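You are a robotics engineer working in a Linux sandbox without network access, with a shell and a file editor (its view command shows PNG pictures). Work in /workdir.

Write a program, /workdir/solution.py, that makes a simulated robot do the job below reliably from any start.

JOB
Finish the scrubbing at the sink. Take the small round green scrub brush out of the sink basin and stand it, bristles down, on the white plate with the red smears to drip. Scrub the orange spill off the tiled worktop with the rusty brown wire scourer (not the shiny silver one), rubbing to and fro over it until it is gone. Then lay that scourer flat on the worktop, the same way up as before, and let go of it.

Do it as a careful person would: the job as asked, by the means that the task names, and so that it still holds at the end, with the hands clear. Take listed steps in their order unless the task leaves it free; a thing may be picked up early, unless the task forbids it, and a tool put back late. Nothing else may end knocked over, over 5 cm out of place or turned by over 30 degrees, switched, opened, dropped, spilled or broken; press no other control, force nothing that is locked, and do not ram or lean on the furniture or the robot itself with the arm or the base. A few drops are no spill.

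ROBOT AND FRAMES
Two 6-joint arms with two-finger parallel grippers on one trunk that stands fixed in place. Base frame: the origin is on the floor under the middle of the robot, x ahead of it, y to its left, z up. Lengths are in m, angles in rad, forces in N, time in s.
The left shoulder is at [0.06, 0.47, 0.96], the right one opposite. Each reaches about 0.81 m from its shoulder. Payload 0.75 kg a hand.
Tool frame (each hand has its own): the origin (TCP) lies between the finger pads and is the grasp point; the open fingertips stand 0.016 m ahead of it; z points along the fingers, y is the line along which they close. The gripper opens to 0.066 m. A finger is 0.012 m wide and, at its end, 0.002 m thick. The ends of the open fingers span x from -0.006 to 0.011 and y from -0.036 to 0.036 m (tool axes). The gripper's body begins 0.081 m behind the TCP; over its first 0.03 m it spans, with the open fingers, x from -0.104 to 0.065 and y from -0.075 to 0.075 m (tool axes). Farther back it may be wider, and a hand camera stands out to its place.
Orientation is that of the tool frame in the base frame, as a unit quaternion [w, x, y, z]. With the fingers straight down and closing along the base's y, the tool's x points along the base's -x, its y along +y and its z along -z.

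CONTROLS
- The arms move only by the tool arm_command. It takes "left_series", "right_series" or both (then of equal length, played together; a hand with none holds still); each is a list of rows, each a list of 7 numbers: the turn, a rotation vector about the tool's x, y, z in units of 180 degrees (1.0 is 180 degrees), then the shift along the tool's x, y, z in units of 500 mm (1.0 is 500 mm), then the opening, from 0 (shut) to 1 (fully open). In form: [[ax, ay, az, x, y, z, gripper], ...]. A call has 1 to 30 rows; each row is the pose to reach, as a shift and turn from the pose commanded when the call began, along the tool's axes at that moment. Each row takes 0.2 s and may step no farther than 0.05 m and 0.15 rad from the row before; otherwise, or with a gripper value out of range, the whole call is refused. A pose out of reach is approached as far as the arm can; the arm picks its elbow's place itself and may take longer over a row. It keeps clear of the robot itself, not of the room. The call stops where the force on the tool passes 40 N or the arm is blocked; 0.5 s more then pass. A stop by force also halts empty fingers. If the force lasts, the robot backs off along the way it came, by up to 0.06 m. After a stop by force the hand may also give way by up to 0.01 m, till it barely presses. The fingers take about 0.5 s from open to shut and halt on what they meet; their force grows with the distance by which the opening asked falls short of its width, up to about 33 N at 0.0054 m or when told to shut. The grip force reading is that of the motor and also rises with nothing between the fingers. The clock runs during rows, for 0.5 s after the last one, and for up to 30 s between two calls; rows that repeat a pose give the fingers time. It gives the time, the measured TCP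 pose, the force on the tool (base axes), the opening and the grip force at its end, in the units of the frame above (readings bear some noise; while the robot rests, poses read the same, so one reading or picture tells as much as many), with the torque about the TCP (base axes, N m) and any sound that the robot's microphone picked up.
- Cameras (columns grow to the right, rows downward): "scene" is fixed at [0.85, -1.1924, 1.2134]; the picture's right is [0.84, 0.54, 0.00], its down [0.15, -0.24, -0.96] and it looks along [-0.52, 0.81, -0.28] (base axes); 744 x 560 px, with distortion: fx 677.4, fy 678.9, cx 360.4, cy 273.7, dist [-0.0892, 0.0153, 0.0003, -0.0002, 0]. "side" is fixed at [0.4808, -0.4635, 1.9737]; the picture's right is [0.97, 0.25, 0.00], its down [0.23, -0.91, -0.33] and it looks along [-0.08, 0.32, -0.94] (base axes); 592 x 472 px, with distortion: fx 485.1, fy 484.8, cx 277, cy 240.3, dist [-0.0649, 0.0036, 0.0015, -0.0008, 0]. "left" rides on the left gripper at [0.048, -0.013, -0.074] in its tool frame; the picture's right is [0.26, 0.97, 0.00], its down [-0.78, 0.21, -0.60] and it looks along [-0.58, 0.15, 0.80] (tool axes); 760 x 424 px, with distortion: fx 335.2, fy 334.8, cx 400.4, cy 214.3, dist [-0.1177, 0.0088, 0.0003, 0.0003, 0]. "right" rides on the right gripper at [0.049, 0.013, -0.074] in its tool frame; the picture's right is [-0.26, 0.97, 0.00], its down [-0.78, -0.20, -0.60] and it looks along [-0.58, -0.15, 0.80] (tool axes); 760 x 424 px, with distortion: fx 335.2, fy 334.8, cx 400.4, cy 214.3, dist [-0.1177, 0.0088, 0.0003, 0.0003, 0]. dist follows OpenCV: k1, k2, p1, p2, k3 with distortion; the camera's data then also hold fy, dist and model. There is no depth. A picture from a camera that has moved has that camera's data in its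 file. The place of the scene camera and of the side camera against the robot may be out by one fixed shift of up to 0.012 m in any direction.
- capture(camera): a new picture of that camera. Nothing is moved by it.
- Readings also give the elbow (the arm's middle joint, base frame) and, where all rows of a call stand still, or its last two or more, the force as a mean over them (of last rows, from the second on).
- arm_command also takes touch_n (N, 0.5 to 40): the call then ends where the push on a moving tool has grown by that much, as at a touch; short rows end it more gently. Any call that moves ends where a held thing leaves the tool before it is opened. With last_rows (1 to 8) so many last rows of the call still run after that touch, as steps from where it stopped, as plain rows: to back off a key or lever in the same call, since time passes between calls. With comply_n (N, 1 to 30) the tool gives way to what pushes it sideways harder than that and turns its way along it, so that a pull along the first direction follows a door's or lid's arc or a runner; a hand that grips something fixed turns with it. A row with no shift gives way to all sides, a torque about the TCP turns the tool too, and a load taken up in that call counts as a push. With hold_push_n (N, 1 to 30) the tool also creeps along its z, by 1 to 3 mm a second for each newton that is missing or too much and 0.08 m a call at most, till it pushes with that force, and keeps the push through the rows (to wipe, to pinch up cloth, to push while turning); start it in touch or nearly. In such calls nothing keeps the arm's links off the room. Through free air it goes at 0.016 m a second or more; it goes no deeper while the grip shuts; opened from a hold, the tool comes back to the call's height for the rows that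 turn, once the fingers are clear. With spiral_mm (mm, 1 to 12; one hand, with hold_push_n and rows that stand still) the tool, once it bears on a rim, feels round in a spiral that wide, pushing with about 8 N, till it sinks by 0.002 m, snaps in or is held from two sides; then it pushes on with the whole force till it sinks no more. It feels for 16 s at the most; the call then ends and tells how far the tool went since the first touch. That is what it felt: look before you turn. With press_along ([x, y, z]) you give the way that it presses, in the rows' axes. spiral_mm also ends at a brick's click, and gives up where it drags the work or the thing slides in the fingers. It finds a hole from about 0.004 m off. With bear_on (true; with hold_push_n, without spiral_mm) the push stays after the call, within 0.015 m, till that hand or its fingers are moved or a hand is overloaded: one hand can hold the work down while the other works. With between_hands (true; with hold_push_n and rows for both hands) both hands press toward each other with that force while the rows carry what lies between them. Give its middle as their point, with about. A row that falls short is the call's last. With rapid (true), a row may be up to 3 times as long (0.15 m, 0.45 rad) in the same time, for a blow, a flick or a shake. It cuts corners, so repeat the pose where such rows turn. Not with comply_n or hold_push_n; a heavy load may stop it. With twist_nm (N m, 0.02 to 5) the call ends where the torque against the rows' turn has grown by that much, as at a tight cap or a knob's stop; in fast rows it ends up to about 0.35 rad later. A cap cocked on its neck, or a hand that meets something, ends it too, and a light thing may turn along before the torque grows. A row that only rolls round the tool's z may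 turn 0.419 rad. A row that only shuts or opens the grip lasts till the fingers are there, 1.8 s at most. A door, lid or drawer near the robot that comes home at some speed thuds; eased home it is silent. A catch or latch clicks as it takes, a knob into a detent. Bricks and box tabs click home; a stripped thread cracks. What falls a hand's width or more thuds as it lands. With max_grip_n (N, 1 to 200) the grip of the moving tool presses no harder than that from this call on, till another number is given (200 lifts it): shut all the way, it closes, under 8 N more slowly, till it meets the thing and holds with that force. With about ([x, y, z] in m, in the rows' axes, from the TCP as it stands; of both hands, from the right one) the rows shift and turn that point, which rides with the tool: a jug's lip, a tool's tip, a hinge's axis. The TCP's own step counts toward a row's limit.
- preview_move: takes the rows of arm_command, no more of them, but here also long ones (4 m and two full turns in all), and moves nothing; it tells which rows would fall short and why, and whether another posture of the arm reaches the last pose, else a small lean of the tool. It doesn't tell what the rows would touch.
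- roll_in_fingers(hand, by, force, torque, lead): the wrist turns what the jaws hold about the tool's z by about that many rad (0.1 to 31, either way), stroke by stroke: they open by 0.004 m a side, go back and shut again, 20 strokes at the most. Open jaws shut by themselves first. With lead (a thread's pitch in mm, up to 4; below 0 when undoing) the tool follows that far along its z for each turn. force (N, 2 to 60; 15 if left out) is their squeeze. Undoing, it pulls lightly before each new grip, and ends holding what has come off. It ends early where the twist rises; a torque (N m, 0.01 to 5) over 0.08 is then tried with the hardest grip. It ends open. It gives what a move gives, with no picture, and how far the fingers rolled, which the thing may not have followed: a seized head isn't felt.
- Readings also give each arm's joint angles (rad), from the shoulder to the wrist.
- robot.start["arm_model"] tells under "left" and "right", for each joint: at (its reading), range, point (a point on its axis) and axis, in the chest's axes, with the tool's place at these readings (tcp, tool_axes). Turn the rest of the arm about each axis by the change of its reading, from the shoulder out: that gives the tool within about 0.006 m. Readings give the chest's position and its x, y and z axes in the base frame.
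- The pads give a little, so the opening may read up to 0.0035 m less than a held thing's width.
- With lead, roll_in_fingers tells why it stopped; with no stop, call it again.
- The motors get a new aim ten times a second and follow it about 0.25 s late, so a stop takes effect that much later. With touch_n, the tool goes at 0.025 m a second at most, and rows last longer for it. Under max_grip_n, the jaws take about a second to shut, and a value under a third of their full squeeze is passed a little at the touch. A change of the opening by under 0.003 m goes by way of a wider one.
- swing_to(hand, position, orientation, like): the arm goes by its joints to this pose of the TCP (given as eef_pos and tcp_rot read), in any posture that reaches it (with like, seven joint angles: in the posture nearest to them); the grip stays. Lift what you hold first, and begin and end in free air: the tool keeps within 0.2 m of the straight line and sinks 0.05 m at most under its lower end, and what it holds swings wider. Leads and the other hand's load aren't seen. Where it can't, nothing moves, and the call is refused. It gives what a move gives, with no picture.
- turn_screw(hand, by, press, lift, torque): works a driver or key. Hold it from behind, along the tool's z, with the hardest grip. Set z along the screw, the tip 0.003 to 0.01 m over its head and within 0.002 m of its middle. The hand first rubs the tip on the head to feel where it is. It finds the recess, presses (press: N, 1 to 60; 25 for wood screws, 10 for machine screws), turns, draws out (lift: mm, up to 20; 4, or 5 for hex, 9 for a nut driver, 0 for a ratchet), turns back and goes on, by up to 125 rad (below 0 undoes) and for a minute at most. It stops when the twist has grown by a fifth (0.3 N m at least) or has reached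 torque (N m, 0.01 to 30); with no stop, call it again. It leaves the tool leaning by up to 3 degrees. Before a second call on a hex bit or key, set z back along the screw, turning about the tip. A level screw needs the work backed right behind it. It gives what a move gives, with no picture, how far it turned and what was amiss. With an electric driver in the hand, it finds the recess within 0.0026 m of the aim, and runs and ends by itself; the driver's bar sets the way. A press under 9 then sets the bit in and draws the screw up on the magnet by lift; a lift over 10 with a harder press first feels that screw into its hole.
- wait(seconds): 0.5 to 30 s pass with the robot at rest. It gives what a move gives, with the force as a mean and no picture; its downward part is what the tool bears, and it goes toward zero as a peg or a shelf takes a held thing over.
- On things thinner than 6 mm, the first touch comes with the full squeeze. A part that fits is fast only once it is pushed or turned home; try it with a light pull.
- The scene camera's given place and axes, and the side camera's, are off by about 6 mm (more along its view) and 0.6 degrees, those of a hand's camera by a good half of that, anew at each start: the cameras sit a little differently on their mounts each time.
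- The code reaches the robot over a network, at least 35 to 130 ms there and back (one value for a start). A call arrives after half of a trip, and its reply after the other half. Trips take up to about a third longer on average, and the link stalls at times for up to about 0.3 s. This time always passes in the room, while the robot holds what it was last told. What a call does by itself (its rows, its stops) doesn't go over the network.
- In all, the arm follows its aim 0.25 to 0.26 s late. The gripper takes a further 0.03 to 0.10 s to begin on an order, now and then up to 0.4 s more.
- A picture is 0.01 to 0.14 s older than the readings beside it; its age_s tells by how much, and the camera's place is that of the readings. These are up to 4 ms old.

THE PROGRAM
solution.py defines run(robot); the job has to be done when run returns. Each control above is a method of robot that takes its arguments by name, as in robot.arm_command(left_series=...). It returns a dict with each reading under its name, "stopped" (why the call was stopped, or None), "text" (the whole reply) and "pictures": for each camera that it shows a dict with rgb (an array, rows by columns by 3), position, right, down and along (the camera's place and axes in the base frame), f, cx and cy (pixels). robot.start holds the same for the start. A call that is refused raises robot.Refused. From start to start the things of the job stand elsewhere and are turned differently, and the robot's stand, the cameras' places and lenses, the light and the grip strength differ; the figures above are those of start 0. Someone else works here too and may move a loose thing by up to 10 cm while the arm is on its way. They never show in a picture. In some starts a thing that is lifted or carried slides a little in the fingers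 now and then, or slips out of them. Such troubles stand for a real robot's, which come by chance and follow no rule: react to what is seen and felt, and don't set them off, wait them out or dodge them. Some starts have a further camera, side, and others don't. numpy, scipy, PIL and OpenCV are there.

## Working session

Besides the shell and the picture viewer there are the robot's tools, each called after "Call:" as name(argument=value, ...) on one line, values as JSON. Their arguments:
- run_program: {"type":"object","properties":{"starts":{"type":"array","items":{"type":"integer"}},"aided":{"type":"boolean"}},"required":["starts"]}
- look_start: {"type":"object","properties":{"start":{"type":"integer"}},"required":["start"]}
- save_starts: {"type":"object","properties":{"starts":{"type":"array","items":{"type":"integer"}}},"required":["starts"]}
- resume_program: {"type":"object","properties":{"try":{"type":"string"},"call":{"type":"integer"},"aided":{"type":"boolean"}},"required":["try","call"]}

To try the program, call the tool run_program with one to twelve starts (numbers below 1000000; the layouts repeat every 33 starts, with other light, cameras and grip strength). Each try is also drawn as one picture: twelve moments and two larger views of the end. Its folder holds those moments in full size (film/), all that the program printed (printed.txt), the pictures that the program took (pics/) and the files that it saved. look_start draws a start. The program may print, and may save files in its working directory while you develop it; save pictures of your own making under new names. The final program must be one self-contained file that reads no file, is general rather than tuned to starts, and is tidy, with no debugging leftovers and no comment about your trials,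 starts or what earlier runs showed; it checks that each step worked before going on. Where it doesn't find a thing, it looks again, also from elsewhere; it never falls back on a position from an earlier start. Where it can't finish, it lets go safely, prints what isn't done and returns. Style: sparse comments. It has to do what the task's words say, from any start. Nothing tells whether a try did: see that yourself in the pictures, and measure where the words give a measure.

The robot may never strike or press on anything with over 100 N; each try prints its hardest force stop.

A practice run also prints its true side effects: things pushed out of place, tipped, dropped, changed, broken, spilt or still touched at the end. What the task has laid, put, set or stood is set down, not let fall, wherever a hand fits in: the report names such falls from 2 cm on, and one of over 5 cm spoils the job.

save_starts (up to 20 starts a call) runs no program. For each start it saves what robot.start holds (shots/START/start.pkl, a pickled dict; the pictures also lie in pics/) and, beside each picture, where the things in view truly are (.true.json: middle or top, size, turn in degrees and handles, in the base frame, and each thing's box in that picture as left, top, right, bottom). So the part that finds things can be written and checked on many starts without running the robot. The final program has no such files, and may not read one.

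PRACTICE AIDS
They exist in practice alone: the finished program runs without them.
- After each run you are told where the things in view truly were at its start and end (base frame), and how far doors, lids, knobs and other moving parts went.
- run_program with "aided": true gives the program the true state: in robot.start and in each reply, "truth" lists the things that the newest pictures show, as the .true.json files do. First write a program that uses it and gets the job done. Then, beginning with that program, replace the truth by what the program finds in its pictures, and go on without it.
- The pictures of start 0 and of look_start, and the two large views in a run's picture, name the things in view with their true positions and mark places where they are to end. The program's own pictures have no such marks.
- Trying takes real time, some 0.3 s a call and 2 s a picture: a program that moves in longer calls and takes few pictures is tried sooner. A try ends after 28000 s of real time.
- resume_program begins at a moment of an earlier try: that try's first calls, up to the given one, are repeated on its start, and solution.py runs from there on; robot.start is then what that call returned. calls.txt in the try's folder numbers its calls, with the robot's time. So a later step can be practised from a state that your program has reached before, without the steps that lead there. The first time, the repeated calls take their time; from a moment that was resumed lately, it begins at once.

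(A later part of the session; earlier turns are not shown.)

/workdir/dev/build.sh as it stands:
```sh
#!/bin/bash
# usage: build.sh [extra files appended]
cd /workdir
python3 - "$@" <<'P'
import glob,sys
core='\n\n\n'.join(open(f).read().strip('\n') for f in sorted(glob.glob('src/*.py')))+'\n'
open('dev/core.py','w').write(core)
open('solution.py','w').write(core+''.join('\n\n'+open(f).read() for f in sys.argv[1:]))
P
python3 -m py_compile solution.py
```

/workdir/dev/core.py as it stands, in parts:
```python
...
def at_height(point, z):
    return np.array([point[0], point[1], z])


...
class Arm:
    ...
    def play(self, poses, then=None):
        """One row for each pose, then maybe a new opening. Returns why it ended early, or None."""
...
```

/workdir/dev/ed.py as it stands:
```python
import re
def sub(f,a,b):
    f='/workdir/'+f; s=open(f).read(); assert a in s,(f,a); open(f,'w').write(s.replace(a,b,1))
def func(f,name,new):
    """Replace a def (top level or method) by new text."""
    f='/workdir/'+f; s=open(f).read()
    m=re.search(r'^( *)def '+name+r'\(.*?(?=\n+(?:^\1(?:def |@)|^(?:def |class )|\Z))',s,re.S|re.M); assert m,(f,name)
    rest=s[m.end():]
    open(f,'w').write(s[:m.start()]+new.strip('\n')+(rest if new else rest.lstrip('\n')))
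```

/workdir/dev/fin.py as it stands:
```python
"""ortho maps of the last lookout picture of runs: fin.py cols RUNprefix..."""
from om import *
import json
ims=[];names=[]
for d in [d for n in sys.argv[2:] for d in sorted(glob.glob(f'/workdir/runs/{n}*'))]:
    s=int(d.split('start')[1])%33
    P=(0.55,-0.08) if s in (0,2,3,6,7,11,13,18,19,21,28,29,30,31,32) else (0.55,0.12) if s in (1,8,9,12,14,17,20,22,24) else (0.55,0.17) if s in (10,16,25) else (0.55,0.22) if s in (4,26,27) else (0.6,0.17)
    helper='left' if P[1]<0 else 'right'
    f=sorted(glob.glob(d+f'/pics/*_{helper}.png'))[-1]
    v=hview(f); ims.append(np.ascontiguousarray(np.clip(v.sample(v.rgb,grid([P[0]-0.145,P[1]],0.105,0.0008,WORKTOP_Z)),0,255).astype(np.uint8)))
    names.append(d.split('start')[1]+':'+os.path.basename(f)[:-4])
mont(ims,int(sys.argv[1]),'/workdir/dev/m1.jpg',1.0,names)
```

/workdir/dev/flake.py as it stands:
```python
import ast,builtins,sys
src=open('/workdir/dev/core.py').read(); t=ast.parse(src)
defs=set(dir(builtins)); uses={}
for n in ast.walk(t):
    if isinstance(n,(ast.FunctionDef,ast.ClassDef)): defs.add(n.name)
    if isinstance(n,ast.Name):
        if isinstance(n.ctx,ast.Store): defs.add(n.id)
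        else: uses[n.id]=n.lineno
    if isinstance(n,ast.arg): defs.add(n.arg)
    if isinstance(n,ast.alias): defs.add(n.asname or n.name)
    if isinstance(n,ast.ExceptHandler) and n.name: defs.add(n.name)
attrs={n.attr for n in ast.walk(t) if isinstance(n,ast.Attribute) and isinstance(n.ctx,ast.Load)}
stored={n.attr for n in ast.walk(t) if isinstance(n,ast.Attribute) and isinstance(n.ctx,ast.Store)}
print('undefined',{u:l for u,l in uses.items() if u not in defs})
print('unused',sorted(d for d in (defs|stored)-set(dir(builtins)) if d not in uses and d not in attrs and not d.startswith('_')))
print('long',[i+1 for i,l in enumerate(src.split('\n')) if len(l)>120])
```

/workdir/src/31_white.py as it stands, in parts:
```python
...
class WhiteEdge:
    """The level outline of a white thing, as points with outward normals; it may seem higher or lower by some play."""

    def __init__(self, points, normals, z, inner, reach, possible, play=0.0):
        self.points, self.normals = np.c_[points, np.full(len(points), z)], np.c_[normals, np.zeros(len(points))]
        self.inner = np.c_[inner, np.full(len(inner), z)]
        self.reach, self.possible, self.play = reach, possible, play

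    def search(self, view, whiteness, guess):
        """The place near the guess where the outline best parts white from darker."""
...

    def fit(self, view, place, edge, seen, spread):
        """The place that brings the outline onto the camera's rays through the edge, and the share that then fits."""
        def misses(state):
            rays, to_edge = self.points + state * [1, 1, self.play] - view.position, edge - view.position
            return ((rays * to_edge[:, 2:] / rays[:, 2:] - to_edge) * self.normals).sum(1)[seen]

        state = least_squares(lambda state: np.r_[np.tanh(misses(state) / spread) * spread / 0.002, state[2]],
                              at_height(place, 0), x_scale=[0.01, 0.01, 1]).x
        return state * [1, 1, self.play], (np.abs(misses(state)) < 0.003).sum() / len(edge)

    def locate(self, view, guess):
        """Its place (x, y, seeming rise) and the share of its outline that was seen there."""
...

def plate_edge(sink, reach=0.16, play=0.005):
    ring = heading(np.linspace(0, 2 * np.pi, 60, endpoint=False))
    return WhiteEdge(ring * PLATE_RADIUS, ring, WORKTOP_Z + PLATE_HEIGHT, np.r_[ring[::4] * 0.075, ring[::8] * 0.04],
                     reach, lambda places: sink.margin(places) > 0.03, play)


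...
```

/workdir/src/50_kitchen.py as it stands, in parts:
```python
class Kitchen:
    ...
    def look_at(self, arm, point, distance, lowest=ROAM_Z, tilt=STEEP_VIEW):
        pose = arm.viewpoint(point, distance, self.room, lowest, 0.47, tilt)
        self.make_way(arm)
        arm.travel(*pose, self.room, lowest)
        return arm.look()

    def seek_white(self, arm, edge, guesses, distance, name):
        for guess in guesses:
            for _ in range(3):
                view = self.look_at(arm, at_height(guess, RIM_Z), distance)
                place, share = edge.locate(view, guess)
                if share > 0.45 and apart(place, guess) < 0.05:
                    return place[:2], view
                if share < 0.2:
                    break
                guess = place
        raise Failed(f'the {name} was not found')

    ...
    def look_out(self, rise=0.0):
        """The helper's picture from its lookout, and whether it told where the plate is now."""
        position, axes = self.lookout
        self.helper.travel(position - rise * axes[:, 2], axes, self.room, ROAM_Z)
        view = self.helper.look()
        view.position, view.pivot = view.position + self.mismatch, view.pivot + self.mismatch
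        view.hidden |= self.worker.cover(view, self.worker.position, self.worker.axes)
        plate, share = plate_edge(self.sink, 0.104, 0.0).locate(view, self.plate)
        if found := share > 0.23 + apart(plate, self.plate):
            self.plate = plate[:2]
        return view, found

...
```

View /workdir/dev/m1.jpg

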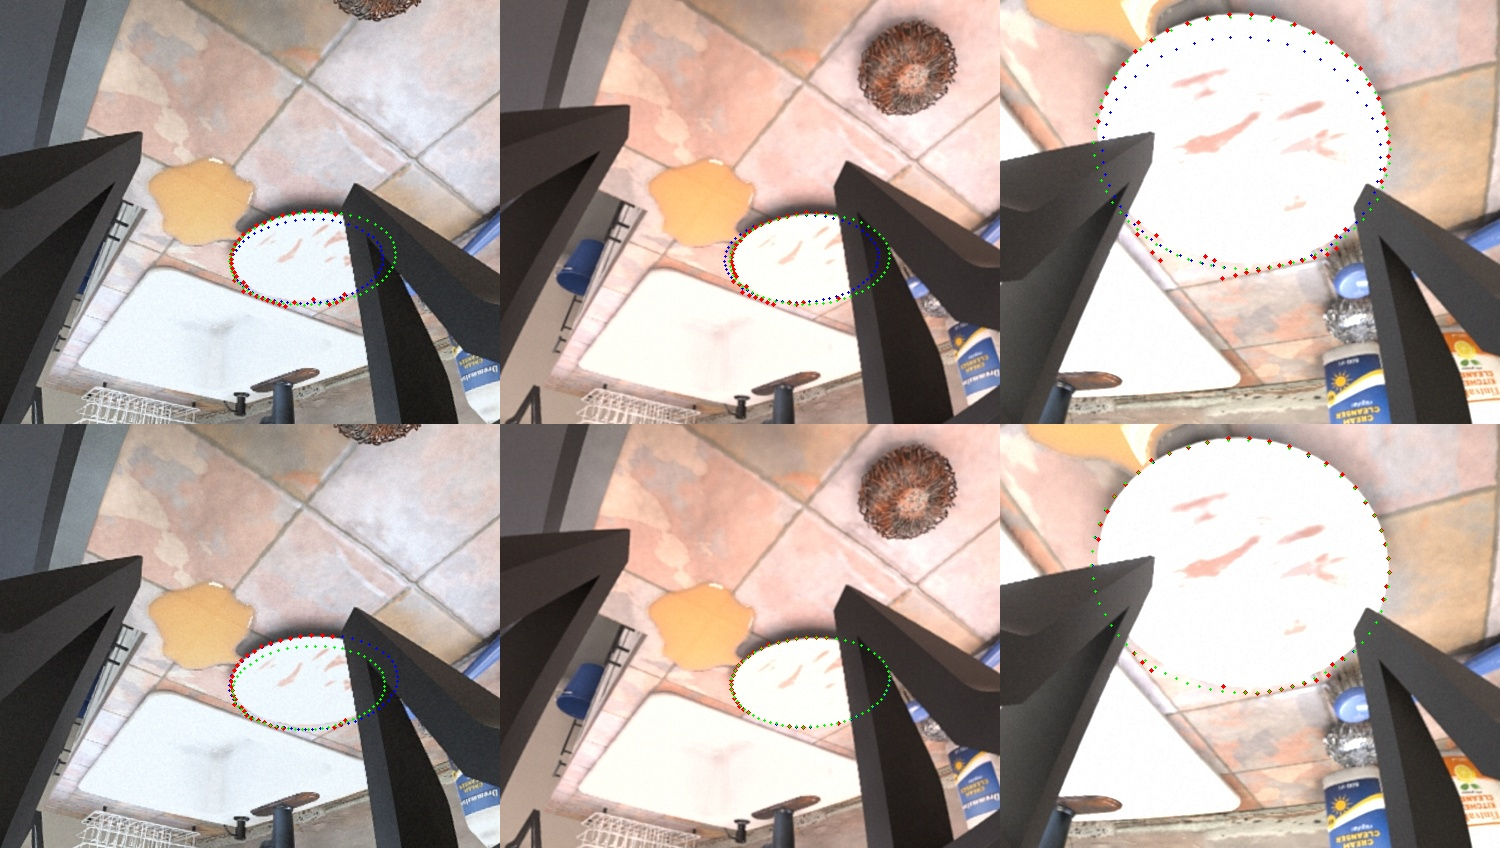

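```bash
cd /workdir/dev; cat > p.py <<'EOF'
from ed import *
W='src/31_white.py'; K='src/50_kitchen.py'
func(W,'fit','''
    def fit(self, view, place, edge, seen, spread):
        """The place that brings the outline onto the camera's rays through the edge, and the share that then fits."""
        def misses(place):
            rays, to_edge = self.points + place - view.position, edge - view.position
            return ((rays * to_edge[:, 2:] / rays[:, 2:] - to_edge) * self.normals).sum(1)[seen]

        place = least_squares(lambda place: np.r_[np.tanh(misses(place) / spread) * spread, place[2] * self.stiffness],
                              place, x_scale=0.01, gtol=1e-12).x
        return place, (np.abs(misses(place)) < 0.003).sum() / len(edge)
''')
sub(W,"it may seem higher or lower by some play.","the less stiff, the freer its height.")
sub(W,"possible, play=0.0):","possible, stiffness=100.0):")
sub(W,"self.play = reach, possible, play","self.stiffness = reach, possible, stiffness")
sub(W,"play=0.005):","stiffness=0.6):")
sub(W,"0.03, play)","0.03, stiffness)")
sub(K,"0.104, 0.0)","0.104, 100.0)")
EOF
python3 p.py; cd ..; dev/build.sh dev/dbg.py; python3 dev/flake.py; cd dev; python3 t.py | paste - -; cat ../src/60_brushjob.py
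```

```text
undefined {}
unused []
long []
109 -0 3 0 63 | -2 0 2 70 | -0 -2 2 85	114 -4 5 0 74 | 0 1 2 78 | -8 1 8 87
125 2 1 0 60 | 0 3 1 68 | -3 -9 3 100	129 6 11 -0 92 | 2 3 3 70 | -2 8 5 60
130 1 7 0 95 | 0 8 7 77 | -3 7 5 65	131 -0 -1 0 94 | -2 2 10 78 | -1 9 3 58
132 3 -4 0 100 | -1 3 4 77 | -2 1 4 65	133 2 -1 0 56 | -0 1 3 63 | -7 -14 20 80
134 0 2 0 94 | -1 7 7 72 | -1 4 3 33	136 4 -4 0 61 | -3 1 2 70 | -1 -13 9 75
141 1 10 0 77 | 1 8 0 82 | -3 -2 10 80	142 -1 1 0 60 | -2 2 1 80 | -4 -8 7 78
143 -0 4 0 100 | -2 3 5 80 | -5 7 5 62	144 -5 11 0 79 | -0 3 2 77 | -11 4 8 100
145 2 1 0 97 | 2 2 2 75 | -8 3 9 65	147 -4 7 0 66 | -1 2 1 80 | -10 -5 12 85
148 1 -3 0 66 | 0 -1 2 70 | 0 -9 11 80	149 0 3 0 76 | -4 -3 4 52 | -6 -7 10 83
150 -0 5 0 100 | -2 8 8 78 | -4 6 9 63	158 1 -2 0 61 | -2 2 1 77 | 4 -7 3 78
159 -2 6 0 61 | -1 -1 3 65 | -5 -1 3 78	169 3 -4 0 66 | -1 1 2 65 | -1 -15 9 75
151 0 4 0 97 | -3 10 9 77 | -0 8 3 58	152 -3 3 0 60 | -1 2 3 75 | -12 -8 10 83
153 2 4 0 100 | 0 6 6 78 | -2 10 5 67	154 0 3 0 66 | 0 3 1 80 | -5 -6 6 77
155 1 9 0 71 | -1 0 2 80 | -8 -7 7 73	156 -2 2 0 69 | 3 7 -0 82 | -2 1 -2 83
157 -0 3 0 71 | -2 3 3 80 | 2 -0 0 87	158 1 -2 0 61 | -1 3 1 77 | 4 -8 3 78
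160 -5 13 0 94 | -5 18 12 73 | -6 5 6 43	161 4 2 0 98 | 0 8 3 68 | -5 10 7 58
162 5 4 0 100 | 1 3 3 80 | -2 10 5 62	163 -2 6 0 97 | -3 13 11 75 | -7 10 7 80
[[ 0.4  3.2  0.  78.9]	 [-0.8  3.9  3.7 74.4]
 [-3.6 -0.5  6.3 73.1]] [[ 2.7  4.4  0.  16. ]	 [ 1.8  4.2  3.   6.4]
 [ 3.9  7.6  4.  14. ]]	
class BrushJob:
    """From the basin to the plate, by way of the sink's corner where one grip can't do it."""

    def __init__(self, kitchen):
        self.kitchen = kitchen

    def floor_under(self, point):
        return BASIN_Z if self.kitchen.sink.inside(point) > 0 else WELL_Z

    def glimpses(self, view):
        """Where the green things in a picture would lie in the basin or near the plate."""
        kitchen = self.kitchen
        for blob in green_blobs(view):
            deep, high = (view.on_plane(np.argwhere(blob).mean(0)[::-1], z + 0.04)[0] for z in (BASIN_Z, WORKTOP_Z))
            if kitchen.sink.inside(deep) > -0.03:
                yield deep
            elif kitchen.sink.inside(high) < 0 and apart(high, kitchen.plate) < 0.45:
                yield high

    def hints(self):
        kitchen = self.kitchen
        for view in kitchen.fixed_views():
            yield from self.glimpses(view)
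        for quarter in ([-1, 1], [1, 1], [-1, -1], [1, -1]):
            yield at_height(kitchen.sink.corner + BASIN_MIDDLE + 0.5 * BASIN_HALF * quarter, BASIN_Z + 0.04)
        for offset in ([0, 0], [-0.17, -0.1], [-0.17, 0.15]):
            yield at_height(kitchen.plate + offset, WORKTOP_Z + 0.04)

    def search(self, expected, tilt):
        kitchen, hints, tried = self.kitchen, self.hints(), []
        while (point := expected.pop() if expected else next(hints, None)) is not None:
            tried.append(point)
            try:
                view = (kitchen.look_at(kitchen.right, point, 0.36, CARRY_Z, tilt) if point[2] < WORKTOP_Z
                        else kitchen.look_at(kitchen.worker, point, 0.24, ROAM_Z, tilt))
            except Failed:
                continue
            brush = find_brush(view, (BASIN_Z, WELL_Z))
            fresh = [place for place in self.glimpses(view) if np.linalg.norm(place - tried, axis=1).min() > 0.06]
            if brush is not None and (brush.share > 0.9 or not fresh):
                return brush
            expected += fresh
        return None

    def seek(self, expected):
        """From above, then at a slant: a brush that is upside down hides its cap."""
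        brush = self.search(list(expected), STEEP_VIEW) or self.search(list(expected), SLANTED_VIEW)
        if brush is None:
            raise Failed('the brush was not found')
        return brush

    def choose(self, brush):
        """The arm to take it with, if one can, and where to."""
        kitchen, sink = self.kitchen, self.kitchen.sink
        options = [(0, kitchen.worker, at_height(kitchen.plate, WELL_Z))]
        if brush.upright:
            options += [(3 if brush.floor == BASIN_Z else 50, kitchen.right, sink.ledge)]
        else:
            options += [(-3, kitchen.right, at_height(sink.corner + BASIN_MIDDLE + offset, BASIN_Z))
                        for offset in ([0.03, -0.1], [0.03, 0.1], [0.08, 0]) if brush.floor == BASIN_Z]
            options += [(30, arm, sink.beside) for arm in (kitchen.left, kitchen.right)]
        costs = [penalty + plan_brush_move(arm, sink, brush, goal)[0] for penalty, arm, goal in options]
        return options[np.argmin(costs)][1:] if min(costs) < np.inf else (None, None)

    def draw_near(self, brush):
        """Drag a brush that lies too far off or too near a wall for a grip."""
        kitchen, arm = self.kitchen, self.kitchen.right
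        axes, offset, way = plan_drag(arm, kitchen.sink, brush)
        kitchen.make_way(arm)
        arm.travel(brush.middle + offset + 0.025 * (UP + way), axes, kitchen.room, CARRY_Z)
        seen = find_brush(arm.look(), [brush.floor]) or brush
        if apart(seen.middle, brush.middle) < 0.02:
            arm.jaws(DRAGGING)
            arm.settle(seen.middle + offset + 0.015 * UP, axes, 0.004)
            arm.touch_down(seen.middle[2] + offset[2])
            arm.shift(0.05 * way + 0.008 * UP, step=0.006)
            arm.shift(0.04 * UP, then=OPEN)

    def pick(self, arm, brush, goal):
        """Returns the tool axes in which to set it down."""
        kitchen = self.kitchen
        kitchen.make_way(arm)
        for alignment in (0.96, 0.96, 0.5):
            _, axes, end = plan_brush_move(arm, kitchen.sink, brush, goal)
            if axes is None:
                raise Failed('the brush is out of reach')
            planned = brush
            arm.travel(brush.middle - seat(axes, 0.091) + 0.014 * axes[:, 0], axes, kitchen.room, CARRY_Z)
            for back in (0.061, 0.042, 0.0):
                brush = find_brush(arm.look(), [planned.floor])
                if brush is None:
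                    raise Failed('the brush is no longer where it was')
                leeway = 0.03 if arm.reaches(brush.middle, axes) else 0.008
                if apart(brush.middle, planned.middle) > leeway or brush.axis @ planned.axis < alignment:
                    break
                arm.settle(brush.middle - seat(axes, back), axes)
            else:
                arm.jaws(SHUT)
                self.check_hold(arm)
                return end
        raise Failed('the brush keeps moving')

    def check_hold(self, arm):
        if arm.has_lost_hold:
            raise Failed('the brush is not in the fingers')

    def carry(self, arm, goal, axes):
        grip = goal + UP * BRUSH_GRIP_HEIGHT - seat(axes)
        height = CARRY_Z if max(goal[2], arm.position[2]) > BASIN_Z + 0.1 else BASIN_Z + 0.08
        arm.travel(at_height(grip, height), axes, self.kitchen.room, height)
        self.check_hold(arm)
        arm.settle(grip + 0.028 * UP, axes, 0.004)
        self.check_hold(arm)

    def centre_over_plate(self, arm, axes):
        kitchen = self.kitchen
        for _ in range(3):
            kitchen.overlook()
            if apart(arm.position + seat(arm.axes), kitchen.plate) < 0.015:
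                return
            self.carry(arm, at_height(kitchen.plate, WELL_Z), axes)

    def put(self, arm):
        """Stand it, if it is held, on what is under it, and draw the open fingers back."""
        if arm.opening == SHUT and arm.width > 0.03:
            arm.touch_down(self.floor_under(arm.position) + BRUSH_GRIP_HEIGHT - seat(arm.axes)[2])
        arm.jaws(OPEN)
        arm.shift(-arm.aim_axes[:, 2] * 0.07, step=0.012)

    def is_done(self, brush):
        kitchen = self.kitchen
        if not brush.upright or apart(brush.middle, kitchen.plate) > 0.05:
            return False
        brush = find_brush(kitchen.find_plate(), [WELL_Z])
        return brush is not None and brush.upright and apart(brush.middle, kitchen.plate) < 0.035

    def do(self, expected):
        for _ in range(11):
            brush = self.seek(expected)
            if self.is_done(brush):
                return
            arm, goal = self.choose(brush)
            if arm is None:
                self.draw_near(brush)
                expected = [brush.middle]
                continue
            try:
                axes = self.pick(arm, brush, goal)
                self.carry(arm, goal, axes)
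                if goal[2] == WELL_Z:
                    self.centre_over_plate(arm, axes)
            except Failed as trouble:
                print(f'Trying again: {trouble}.')
            last = arm.position if arm.opening == SHUT else brush.middle
            self.put(arm)
            expected = [at_height(last, self.floor_under(last) + BRUSH_GRIP_HEIGHT)]
        raise Failed('the brush would not stand on the plate')
```

```bash
cd /workdir/dev; cat > p.py <<'EOF'
from ed import *
K='src/50_kitchen.py'
sub(K,"            for _ in range(3):\n                view = self.look_at(arm, at_height(guess","            for least in (0.45, 0.4, 0.33):\n                view = self.look_at(arm, at_height(guess")
sub(K,"share > 0.45 and","share > least and")
EOF
python3 p.py; cd ..; dev/build.sh dev/dbg.py; python3 dev/flake.py; cd dev; python3 fin.py 4 080
```

```text
undefined {}
unused []
long []
```

View /workdir/dev/m1.jpg

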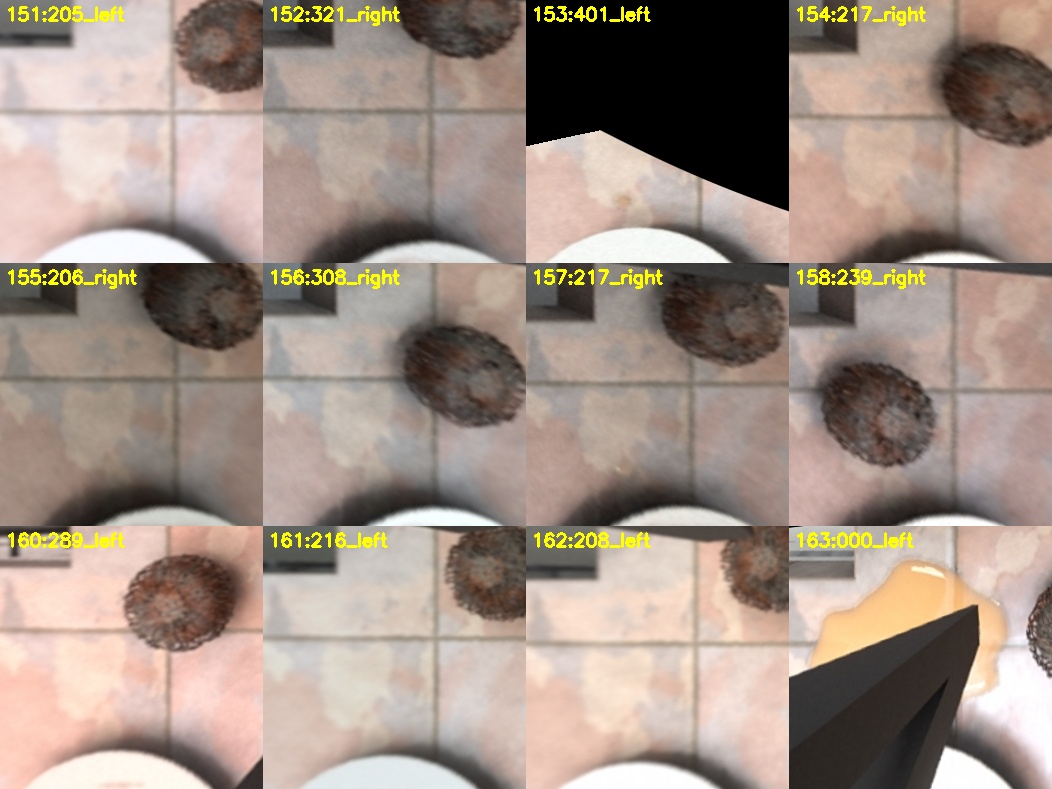

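Call:
run_program(starts=[153,160,162,163,143,134,164,165,166,167,168,170], aided=true)

```text
start 153: the program ran to its end; ended at 660 s after 478 calls; force stops 0; side effects: none; picture: runs/081_start153/film.png
truly, at the start (base frame, m): palm scrub brush middle [0.621, -0.42, 0.723], turned -122.0 degrees; side plate middle [0.55, -0.08, 0.913], turned -90.0 degrees; worn rusty scourer middle [0.29, 0.026, 0.92], turned 86.0 degrees; tiled worktop top [0.62, 0.57, 0.903], turned -90.0 degrees; top drawer middle [0.552, 0.12, 0.767], slid to 0.0 (shut 0.0, open 0.64); dish brush middle [0.685, 0.075, 0.923], turned -86.0 degrees; cereal bowl middle [0.6, 0.3, 0.937], turned -90.0 degrees
truly, at the end (base frame, m): palm scrub brush middle [0.576, -0.079, 0.936], turned 108.0 degrees; side plate middle [0.576, -0.074, 0.913], turned -87.0 degrees; worn rusty scourer middle [0.327, 0.032, 0.92]; tiled worktop top [0.62, 0.57, 0.903], turned -90.0 degrees; rubber sink stopper middle [0.37, 0.55, 0.917], turned -90.0 degrees; sponge middle [0.4, 0.75, 0.919], turned -90.0 degrees; cereal bowl middle [0.6, 0.3, 0.937], turned -90.0 degrees
truly, parts that move: top drawer slides from 0 (shut) to 640 (open) mm: 0 at the start, 0 to 0 on the way, 0 at the end; cream cleanser flip lid turns from 0 (shut) to 150 (open) degrees: -0 at the start, -0 to -0 on the way, -0 at the end; tap spout turns from 0 (shut) to 55 (open) degrees: 0 at the start, 0 to 0 on the way, 0 at the end; temperature knob turns from 0 (shut) to 80 (open) degrees: -0 at the start, -0 to -0 on the way, -0 at the end; tap lever turns from 0 (shut) to 28 (open) degrees: 0 at the start, 0 to 0 on the way, 0 at the end; soap pump slides from 0 (shut) to 13 (open) mm: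 -0 at the start, -0 to -0 on the way, -0 at the end; left sink cupboard door turns from 0 (shut) to 88 (open) degrees: 0 at the start, 0 to 0 on the way, 0 at the end; second drawer slides from 0 (shut) to 640 (open) mm: 0 at the start, 0 to 0 on the way, 0 at the end
Trying again: the scourer is not firmly in the fingers.
Trying again: the scourer is not firmly in the fingers.
Trying again: the scourer is not firmly in the fingers.
real 1744 s; failures: ['the scourer is not firmly in the fingers']

start 160: the program ran to its end; ended at 295 s after 190 calls; force stops 0; side effects: none; picture: runs/081_start160/film.png
truly, at the start (base frame, m): palm scrub brush middle [0.52, -0.411, 0.723], turned 156.0 degrees; side plate middle [0.55, -0.08, 0.913], turned -90.0 degrees; worn rusty scourer middle [0.443, 0.161, 0.92], turned -6.0 degrees; tiled worktop top [0.62, 0.57, 0.903], turned -90.0 degrees; cereal bowl middle [0.6, 0.3, 0.937], turned -90.0 degrees; top drawer middle [0.552, 0.12, 0.767], slid to 0.0 (shut 0.0, open 0.64); dish brush middle [0.685, 0.075, 0.923], turned -86.0 degrees
truly, at the end (base frame, m): palm scrub brush middle [0.571, -0.071, 0.936], turned 86.0 degrees; side plate middle [0.576, -0.076, 0.913], turned -89.0 degrees; worn rusty scourer middle [0.359, 0.01, 0.921]; rubber sink stopper middle [0.37, 0.55, 0.917], turned -90.0 degrees; sponge middle [0.4, 0.75, 0.919], turned -90.0 degrees; cereal bowl middle [0.6, 0.3, 0.937], turned -90.0 degrees
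truly, parts that move: top drawer slides from 0 (shut) to 640 (open) mm: 0 at the start, 0 to 0 on the way, 0 at the end; cream cleanser flip lid turns from 0 (shut) to 150 (open) degrees: -0 at the start, -0 to -0 on the way, -0 at the end; tap spout turns from 0 (shut) to 55 (open) degrees: 0 at the start, 0 to 0 on the way, 0 at the end; left sink cupboard door turns from 0 (shut) to 88 (open) degrees: 0 at the start, 0 to 0 on the way, 0 at the end; temperature knob turns from 0 (shut) to 80 (open) degrees: -0 at the start, -0 to -0 on the way, -0 at the end; tap lever turns from 0 (shut) to 28 (open) degrees: 0 at the start, 0 to 0 on the way, 0 at the end
real 780 s; failures: []

start 162: the program ran to its end; ended at 278 s after 178 calls; force stops 0; side effects: none; picture: runs/081_start162/film.png
truly, at the start (base frame, m): palm scrub brush middle [0.577, -0.385, 0.723], turned -24.0 degrees; side plate middle [0.55, -0.08, 0.913], turned -90.0 degrees; worn rusty scourer middle [0.312, 0.146, 0.92], turned 134.0 degrees; tiled worktop top [0.62, 0.57, 0.903], turned -90.0 degrees; cereal bowl middle [0.6, 0.3, 0.937], turned -90.0 degrees; top drawer middle [0.552, 0.12, 0.767], slid to 0.0 (shut 0.0, open 0.64); dish brush middle [0.685, 0.075, 0.923], turned -86.0 degrees
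truly, at the end (base frame, m): palm scrub brush middle [0.582, -0.081, 0.936], turned -124.0 degrees; side plate middle [0.577, -0.077, 0.913], turned -91.0 degrees; worn rusty scourer middle [0.344, 0.012, 0.921]; rubber sink stopper middle [0.37, 0.55, 0.917], turned -90.0 degrees; sponge middle [0.4, 0.75, 0.919], turned -90.0 degrees; cereal bowl middle [0.6, 0.3, 0.937], turned -90.0 degrees
truly, parts that move: top drawer slides from 0 (shut) to 640 (open) mm: 0 at the start, 0 to 0 on the way, 0 at the end; cream cleanser flip lid turns from 0 (shut) to 150 (open) degrees: -0 at the start, -0 to -0 on the way, -0 at the end; tap spout turns from 0 (shut) to 55 (open) degrees: 0 at the start, 0 to 0 on the way, 0 at the end; temperature knob turns from 0 (shut) to 80 (open) degrees: -0 at the start, -0 to -0 on the way, -0 at the end; tap lever turns from 0 (shut) to 28 (open) degrees: 0 at the start, 0 to 0 on the way, 0 at the end; soap pump slides from 0 (shut) to 13 (open) mm: -0 at the start, -0 to -0 on the way, -0 at the end; left sink cupboard door turns from 0 (shut) to 88 (open) degrees: 0 at the start, 0 to 0 on the way, 0 at the end; spray bottle trigger turns from 0 (shut) to 20 (open) degrees: -0 at the start, -0 to -0 on the way, -0 at the end
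real 671 s; failures: []

start 163: the program ran to its end; ended at 360 s after 253 calls; force stops 1, the hardest at 40 N; side effects: none; picture: runs/081_start163/film.png
truly, at the start (base frame, m): palm scrub brush middle [0.671, -0.392, 0.723], turned -51.0 degrees; side plate middle [0.55, -0.08, 0.913], turned -90.0 degrees; worn rusty scourer middle [0.371, 0.042, 0.92], turned -73.0 degrees; tiled worktop top [0.62, 0.57, 0.903], turned -90.0 degrees; top drawer middle [0.552, 0.12, 0.767], slid to 0.0 (shut 0.0, open 0.64); dish brush middle [0.685, 0.075, 0.923], turned -86.0 degrees; cereal bowl middle [0.6, 0.3, 0.937], turned -90.0 degrees
truly, at the end (base frame, m): palm scrub brush middle [0.571, -0.078, 0.936], turned 31.0 degrees; side plate middle [0.574, -0.078, 0.913], turned -90.0 degrees; worn rusty scourer middle [0.381, -0.018, 0.92]; tiled worktop top [0.62, 0.57, 0.903], turned -90.0 degrees; rubber sink stopper middle [0.37, 0.55, 0.917], turned -90.0 degrees; sponge middle [0.4, 0.75, 0.919], turned -90.0 degrees; cereal bowl middle [0.6, 0.3, 0.937], turned -90.0 degrees
truly, parts that move: top drawer slides from 0 (shut) to 640 (open) mm: 0 at the start, 0 to 0 on the way, 0 at the end; cream cleanser flip lid turns from 0 (shut) to 150 (open) degrees: -0 at the start, -0 to -0 on the way, -0 at the end; tap spout turns from 0 (shut) to 55 (open) degrees: 0 at the start, 0 to 0 on the way, 0 at the end; temperature knob turns from 0 (shut) to 80 (open) degrees: -0 at the start, -0 to -0 on the way, -0 at the end; tap lever turns from 0 (shut) to 28 (open) degrees: 0 at the start, 0 to 0 on the way, 0 at the end; dispenser neck turns from 0 (shut) to 60 (open) degrees: 0 at the start, 0 to 0 on the way, 0 at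 the end; soap pump slides from 0 (shut) to 13 (open) mm: -0 at the start, -0 to -0 on the way, -0 at the end; second drawer slides from 0 (shut) to 640 (open) mm: 0 at the start, 0 to 0 on the way, 0 at the end
Trying again: the scourer is not firmly in the fingers.
real 906 s; failures: ['the scourer is not firmly in the fingers']

start 143: the program ran to its end; ended at 360 s after 236 calls; force stops 1, the hardest at 40 N; side effects: none; picture: runs/081_start143/film.png
truly, at the start (base frame, m): palm scrub brush middle [0.643, -0.409, 0.723], turned 136.0 degrees; side plate middle [0.55, -0.08, 0.913], turned -90.0 degrees; worn rusty scourer middle [0.355, 0.196, 0.92], turned -148.0 degrees; tiled worktop top [0.62, 0.57, 0.903], turned -90.0 degrees; cereal bowl middle [0.6, 0.3, 0.937], turned -90.0 degrees; top drawer middle [0.552, 0.12, 0.767], slid to 0.0 (shut 0.0, open 0.64); dish brush middle [0.685, 0.075, 0.923], turned -86.0 degrees
truly, at the end (base frame, m): palm scrub brush middle [0.57, -0.066, 0.936], turned -144.0 degrees; side plate middle [0.572, -0.073, 0.913], turned -87.0 degrees; worn rusty scourer middle [0.373, -0.002, 0.92]; tiled worktop top [0.62, 0.57, 0.903], turned -90.0 degrees; rubber sink stopper middle [0.37, 0.55, 0.917], turned -90.0 degrees; sponge middle [0.4, 0.75, 0.919], turned -90.0 degrees; cereal bowl middle [0.6, 0.3, 0.937], turned -90.0 degrees
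truly, parts that move: top drawer slides from 0 (shut) to 640 (open) mm: 0 at the start, 0 to 0 on the way, 0 at the end; cream cleanser flip lid turns from 0 (shut) to 150 (open) degrees: -0 at the start, -0 to -0 on the way, -0 at the end; tap spout turns from 0 (shut) to 55 (open) degrees: 0 at the start, 0 to 0 on the way, 0 at the end; temperature knob turns from 0 (shut) to 80 (open) degrees: -0 at the start, -0 to -0 on the way, -0 at the end; tap lever turns from 0 (shut) to 28 (open) degrees: 0 at the start, 0 to 0 on the way, 0 at the end; left sink cupboard door turns from 0 (shut) to 88 (open) degrees: 0 at the start, 0 to 0 on the way, 0 at the end; second drawer slides from 0 (shut) to 640 (open) mm: 0 at the start, 0 to 0 on the way, 0 at the end; spray bottle trigger turns from 0 (shut) to 20 (open) degrees: -0 at the start, -0 to -0 on the way, -0 at the end
Trying again: the scourer did not come between the fingers.
real 863 s; failures: ['the scourer did not come between the fingers']

start 134: the program ran to its end; ended at 956 s after 663 calls; force stops 1, the hardest at 40 N; side effects: none; picture: runs/081_start134/film.png
truly, at the start (base frame, m): palm scrub brush middle [0.7, -0.432, 0.723], turned 153.0 degrees; side plate middle [0.55, -0.08, 0.913], turned -90.0 degrees; worn rusty scourer middle [0.373, 0.2, 0.92], turned -106.0 degrees; tiled worktop top [0.62, 0.57, 0.903], turned -90.0 degrees; cereal bowl middle [0.6, 0.3, 0.937], turned -90.0 degrees; top drawer middle [0.552, 0.12, 0.767], slid to 0.0 (shut 0.0, open 0.64); dish brush middle [0.685, 0.075, 0.923], turned -86.0 degrees
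truly, at the end (base frame, m): palm scrub brush middle [0.574, -0.07, 0.936], turned -169.0 degrees; side plate middle [0.571, -0.071, 0.913], turned -84.0 degrees; worn rusty scourer middle [0.366, -0.04, 0.92]; tiled worktop top [0.62, 0.57, 0.903], turned -90.0 degrees; rubber sink stopper middle [0.37, 0.55, 0.917], turned -90.0 degrees; sponge middle [0.4, 0.75, 0.919], turned -90.0 degrees; cereal bowl middle [0.6, 0.3, 0.937], turned -90.0 degrees
truly, parts that move: top drawer slides from 0 (shut) to 640 (open) mm: 0 at the start, 0 to 0 on the way, 0 at the end; cream cleanser flip lid turns from 0 (shut) to 150 (open) degrees: -0 at the start, -0 to -0 on the way, -0 at the end; tap spout turns from 0 (shut) to 55 (open) degrees: 0 at the start, 0 to 0 on the way, 0 at the end; temperature knob turns from 0 (shut) to 80 (open) degrees: -0 at the start, -0 to -0 on the way, -0 at the end; tap lever turns from 0 (shut) to 28 (open) degrees: 0 at the start, 0 to 0 on the way, 0 at the end; dispenser neck turns from 0 (shut) to 60 (open) degrees: 0 at the start, 0 to 0 on the way, 0 at the end; soap pump slides from 0 (shut) to 13 (open) mm: -0 at the start, -0 to -0 on the way, -0 at the end; left sink cupboard door turns from 0 (shut) to 88 (open) degrees: 0 at the start, 0 to 0 on the way, 0 at the end
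Trying again: the scourer is not firmly in the fingers.
Trying again: the scourer is not firmly in the fingers.
Not done: scrubbing the spill away and laying the scourer flat (the plate is not in sight).
real 2323 s; failures: ['the plate is not in sight', 'the scourer is not firmly in the fingers']

start 164: the program ran to its end; ended at 377 s after 258 calls; force stops 0; side effects: none; picture: runs/081_start164/film.png
truly, at the start (base frame, m): palm scrub brush middle [0.649, -0.415, 0.723], turned 32.0 degrees; side plate middle [0.55, -0.08, 0.913], turned -90.0 degrees; worn rusty scourer middle [0.393, 0.157, 0.92], turned 139.0 degrees; tiled worktop top [0.62, 0.57, 0.903], turned -90.0 degrees; cereal bowl middle [0.6, 0.3, 0.937], turned -90.0 degrees; top drawer middle [0.552, 0.12, 0.767], slid to 0.0 (shut 0.0, open 0.64); dish brush middle [0.685, 0.075, 0.923], turned -86.0 degrees
truly, at the end (base frame, m): palm scrub brush middle [0.567, -0.087, 0.936], turned 47.0 degrees; side plate middle [0.569, -0.081, 0.913], turned -90.0 degrees; worn rusty scourer middle [0.318, 0.025, 0.921]; rubber sink stopper middle [0.37, 0.55, 0.917], turned -90.0 degrees; sponge middle [0.4, 0.75, 0.919], turned -90.0 degrees; cereal bowl middle [0.6, 0.3, 0.937], turned -90.0 degrees
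truly, parts that move: top drawer slides from 0 (shut) to 640 (open) mm: 0 at the start, 0 to 0 on the way, 0 at the end; cream cleanser flip lid turns from 0 (shut) to 150 (open) degrees: -0 at the start, -0 to -0 on the way, -0 at the end; tap spout turns from 0 (shut) to 55 (open) degrees: 0 at the start, 0 to 0 on the way, 0 at the end; temperature knob turns from 0 (shut) to 80 (open) degrees: -0 at the start, -0 to -0 on the way, -0 at the end; tap lever turns from 0 (shut) to 28 (open) degrees: 0 at the start, 0 to 0 on the way, 0 at the end; dispenser neck turns from 0 (shut) to 60 (open) degrees: 0 at the start, 0 to 0 on the way, 0 at the end; soap pump slides from 0 (shut) to 13 (open) mm: -0 at the start, -0 to -0 on the way, -0 at the end; second drawer slides from 0 (shut) to 640 (open) mm: 0 at the start, 0 to 0 on the way, 0 at the end
Trying again: the scourer is not firmly in the fingers.
real 949 s; failures: ['the scourer is not firmly in the fingers']

start 165: the program ran to its end; ended at 273 s after 179 calls; force stops 0; side effects: none; picture: runs/081_start165/film.png
truly, at the start (base frame, m): palm scrub brush middle [0.68, -0.418, 0.723], turned -172.0 degrees; side plate middle [0.55, -0.08, 0.913], turned -90.0 degrees; worn rusty scourer middle [0.404, 0.105, 0.92], turned -20.0 degrees; tiled worktop top [0.62, 0.57, 0.903], turned -90.0 degrees; top drawer middle [0.552, 0.12, 0.767], slid to 0.0 (shut 0.0, open 0.64); dish brush middle [0.685, 0.075, 0.923], turned -86.0 degrees; cereal bowl middle [0.6, 0.3, 0.937], turned -90.0 degrees
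truly, at the end (base frame, m): palm scrub brush middle [0.569, -0.078, 0.936], turned -140.0 degrees; side plate middle [0.573, -0.077, 0.913], turned -89.0 degrees; worn rusty scourer middle [0.365, -0.017, 0.92]; rubber sink stopper middle [0.37, 0.55, 0.917], turned -90.0 degrees; sponge middle [0.4, 0.75, 0.919], turned -90.0 degrees; cereal bowl middle [0.6, 0.3, 0.937], turned -90.0 degrees
truly, parts that move: top drawer slides from 0 (shut) to 640 (open) mm: 0 at the start, 0 to 0 on the way, 0 at the end; cream cleanser flip lid turns from 0 (shut) to 150 (open) degrees: -0 at the start, -0 to -0 on the way, -0 at the end; tap spout turns from 0 (shut) to 55 (open) degrees: 0 at the start, 0 to 0 on the way, 0 at the end; temperature knob turns from 0 (shut) to 80 (open) degrees: -0 at the start, -0 to -0 on the way, -0 at the end; tap lever turns from 0 (shut) to 28 (open) degrees: 0 at the start, 0 to 0 on the way, 0 at the end; soap pump slides from 0 (shut) to 13 (open) mm: -0 at the start, -0 to -0 on the way, -0 at the end; left sink cupboard door turns from 0 (shut) to 88 (open) degrees: 0 at the start, 0 to 0 on the way, 0 at the end; spray bottle trigger turns from 0 (shut) to 20 (open) degrees: -0 at the start, -0 to -0 on the way, -0 at the end
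real 675 s; failures: []

start 166: the program ran to its end; ended at 429 s after 282 calls; force stops 0; side effects: none; picture: runs/081_start166/film.png
truly, at the start (base frame, m): palm scrub brush middle [0.659, -0.24, 0.723], turned 67.0 degrees; side plate middle [0.55, 0.12, 0.913], turned -90.0 degrees; worn rusty scourer middle [0.476, 0.303, 0.92], turned 50.0 degrees; dish rack middle [0.68, -0.975, 0.966], turned 0.0 degrees
truly, at the end (base frame, m): palm scrub brush middle [0.576, 0.112, 0.936], turned 123.0 degrees; side plate middle [0.578, 0.117, 0.913], turned -95.0 degrees; worn rusty scourer middle [0.383, 0.146, 0.921]; cereal bowl middle [0.6, 0.5, 0.937], turned -90.0 degrees; rubber sink stopper middle [0.37, 0.75, 0.917], turned -90.0 degrees; top drawer middle [0.552, 0.32, 0.767], slid to 0.0 (shut 0.0, open 0.64)
truly, parts that move: top drawer slides from 0 (shut) to 640 (open) mm: 0 at the start, 0 to 0 on the way, 0 at the end; cream cleanser flip lid turns from 0 (shut) to 150 (open) degrees: -0 at the start, -0 to -0 on the way, -0 at the end; tap spout turns from 0 (shut) to 55 (open) degrees: 0 at the start, 0 to 0 on the way, 0 at the end; temperature knob turns from 0 (shut) to 80 (open) degrees: -0 at the start, -0 to -0 on the way, -0 at the end; tap lever turns from 0 (shut) to 28 (open) degrees: 0 at the start, 0 to 0 on the way, 0 at the end; dispenser neck turns from 0 (shut) to 60 (open) degrees: 0 at the start, 0 to 0 on the way, 0 at the end; soap pump slides from 0 (shut) to 13 (open) mm: -0 at the start, -0 to -0 on the way, -0 at the end; second drawer slides from 0 (shut) to 640 (open) mm: 0 at the start, 0 to 0 on the way, 0 at the end
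real 1049 s; failures: []

start 167: the program ran to its end; ended at 302 s after 185 calls; force stops 1, the hardest at 40 N; side effects: none; picture: runs/081_start167/film.png
truly, at the start (base frame, m): palm scrub brush middle [0.7, -0.432, 0.723], turned 153.0 degrees; side plate middle [0.55, -0.08, 0.913], turned -90.0 degrees; worn rusty scourer middle [0.373, 0.2, 0.92], turned -106.0 degrees; tiled worktop top [0.62, 0.57, 0.903], turned -90.0 degrees; top drawer middle [0.552, 0.12, 0.767], slid to 0.0 (shut 0.0, open 0.64); cereal bowl middle [0.6, 0.3, 0.937], turned -90.0 degrees; dish brush middle [0.685, 0.075, 0.923], turned -86.0 degrees
truly, at the end (base frame, m): palm scrub brush middle [0.571, -0.071, 0.936], turned -126.0 degrees; side plate middle [0.578, -0.075, 0.913], turned -75.0 degrees; worn rusty scourer middle [0.354, 0.001, 0.92]; tiled worktop top [0.62, 0.57, 0.903], turned -90.0 degrees; rubber sink stopper middle [0.37, 0.55, 0.917], turned -90.0 degrees; sponge middle [0.4, 0.75, 0.919], turned -90.0 degrees; cereal bowl middle [0.6, 0.3, 0.937], turned -90.0 degrees
truly, parts that move: top drawer slides from 0 (shut) to 640 (open) mm: 0 at the start, 0 to 0 on the way, 0 at the end; cream cleanser flip lid turns from 0 (shut) to 150 (open) degrees: -0 at the start, -0 to -0 on the way, -0 at the end; tap spout turns from 0 (shut) to 55 (open) degrees: 0 at the start, 0 to 0 on the way, 0 at the end; temperature knob turns from 0 (shut) to 80 (open) degrees: -0 at the start, -0 to -0 on the way, -0 at the end; tap lever turns from 0 (shut) to 28 (open) degrees: 0 at the start, 0 to 0 on the way, 0 at the end; dispenser neck turns from 0 (shut) to 60 (open) degrees: 0 at the start, 0 to 0 on the way, 0 at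 the end; soap pump slides from 0 (shut) to 13 (open) mm: -0 at the start, -0 to -0 on the way, -0 at the end; spray bottle trigger turns from 0 (shut) to 20 (open) degrees: -0 at the start, -0 to -0 on the way, -0 at the end
real 719 s; failures: []

start 168: the program ran to its end; ended at 274 s after 176 calls; force stops 0; side effects: none; picture: runs/081_start168/film.png
truly, at the start (base frame, m): palm scrub brush middle [0.558, -0.39, 0.723], turned -127.0 degrees; side plate middle [0.55, -0.08, 0.913], turned -90.0 degrees; worn rusty scourer middle [0.45, 0.159, 0.92], turned -36.0 degrees; cereal bowl middle [0.6, 0.3, 0.937], turned -90.0 degrees; top drawer middle [0.552, 0.12, 0.767], slid to 0.0 (shut 0.0, open 0.64); dish brush middle [0.685, 0.075, 0.923], turned -86.0 degrees
truly, at the end (base frame, m): palm scrub brush middle [0.569, -0.073, 0.936], turned -150.0 degrees; side plate middle [0.572, -0.075, 0.913], turned -87.0 degrees; worn rusty scourer middle [0.35, 0.008, 0.92]; rubber sink stopper middle [0.37, 0.55, 0.917], turned -90.0 degrees; sponge middle [0.4, 0.75, 0.919], turned -90.0 degrees; cereal bowl middle [0.6, 0.3, 0.937], turned -90.0 degrees
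truly, parts that move: top drawer slides from 0 (shut) to 640 (open) mm: 0 at the start, 0 to 0 on the way, 0 at the end; cream cleanser flip lid turns from 0 (shut) to 150 (open) degrees: -0 at the start, -0 to -0 on the way, -0 at the end; tap spout turns from 0 (shut) to 55 (open) degrees: 0 at the start, 0 to 0 on the way, 0 at the end; temperature knob turns from 0 (shut) to 80 (open) degrees: -0 at the start, -0 to -0 on the way, -0 at the end; left sink cupboard door turns from 0 (shut) to 88 (open) degrees: 0 at the start, 0 to 0 on the way, 0 at the end; spray bottle trigger turns from 0 (shut) to 20 (open) degrees: -0 at the start, -0 to -0 on the way, -0 at the end
real 693 s; failures: []

start 170: the program ran to its end; ended at 319 s after 194 calls; force stops 0; side effects: none; picture: runs/081_start170/film.png
truly, at the start (base frame, m): palm scrub brush middle [0.57, -0.289, 0.723], turned 79.0 degrees; side plate middle [0.6, 0.17, 0.913], turned -90.0 degrees; worn rusty scourer middle [0.404, 0.294, 0.92], turned -165.0 degrees; tiled worktop top [0.67, 0.82, 0.903], turned -90.0 degrees; top drawer middle [0.602, 0.37, 0.767], slid to 0.0 (shut 0.0, open 0.64); dish brush middle [0.735, 0.325, 0.923], turned -86.0 degrees
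truly, at the end (base frame, m): palm scrub brush middle [0.621, 0.164, 0.936], turned -17.0 degrees; side plate middle [0.625, 0.169, 0.913], turned -95.0 degrees; worn rusty scourer middle [0.365, 0.184, 0.92]; cereal bowl middle [0.65, 0.55, 0.937], turned -90.0 degrees; rubber sink stopper middle [0.42, 0.8, 0.917], turned -90.0 degrees; top drawer middle [0.602, 0.37, 0.767], slid to 0.0 (shut 0.0, open 0.64)
truly, parts that move: top drawer slides from 0 (shut) to 640 (open) mm: 0 at the start, 0 to 0 on the way, 0 at the end; cream cleanser flip lid turns from 0 (shut) to 150 (open) degrees: -0 at the start, -0 to -0 on the way, -0 at the end; tap spout turns from 0 (shut) to 55 (open) degrees: 0 at the start, 0 to 0 on the way, 0 at the end; temperature knob turns from 0 (shut) to 80 (open) degrees: -0 at the start, -0 to -0 on the way, -0 at the end; tap lever turns from 0 (shut) to 28 (open) degrees: 0 at the start, 0 to 0 on the way, 0 at the end; soap pump slides from 0 (shut) to 13 (open) mm: -0 at the start, -0 to -0 on the way, -0 at the end; spray bottle trigger turns from 0 (shut) to 20 (open) degrees: -0 at the start, -0 to -0 on the way, -0 at the end; second drawer slides from 0 (shut) to 640 (open) mm: 0 at the start, 0 to 0 on the way, 0 at the end
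real 801 s; failures: []
```

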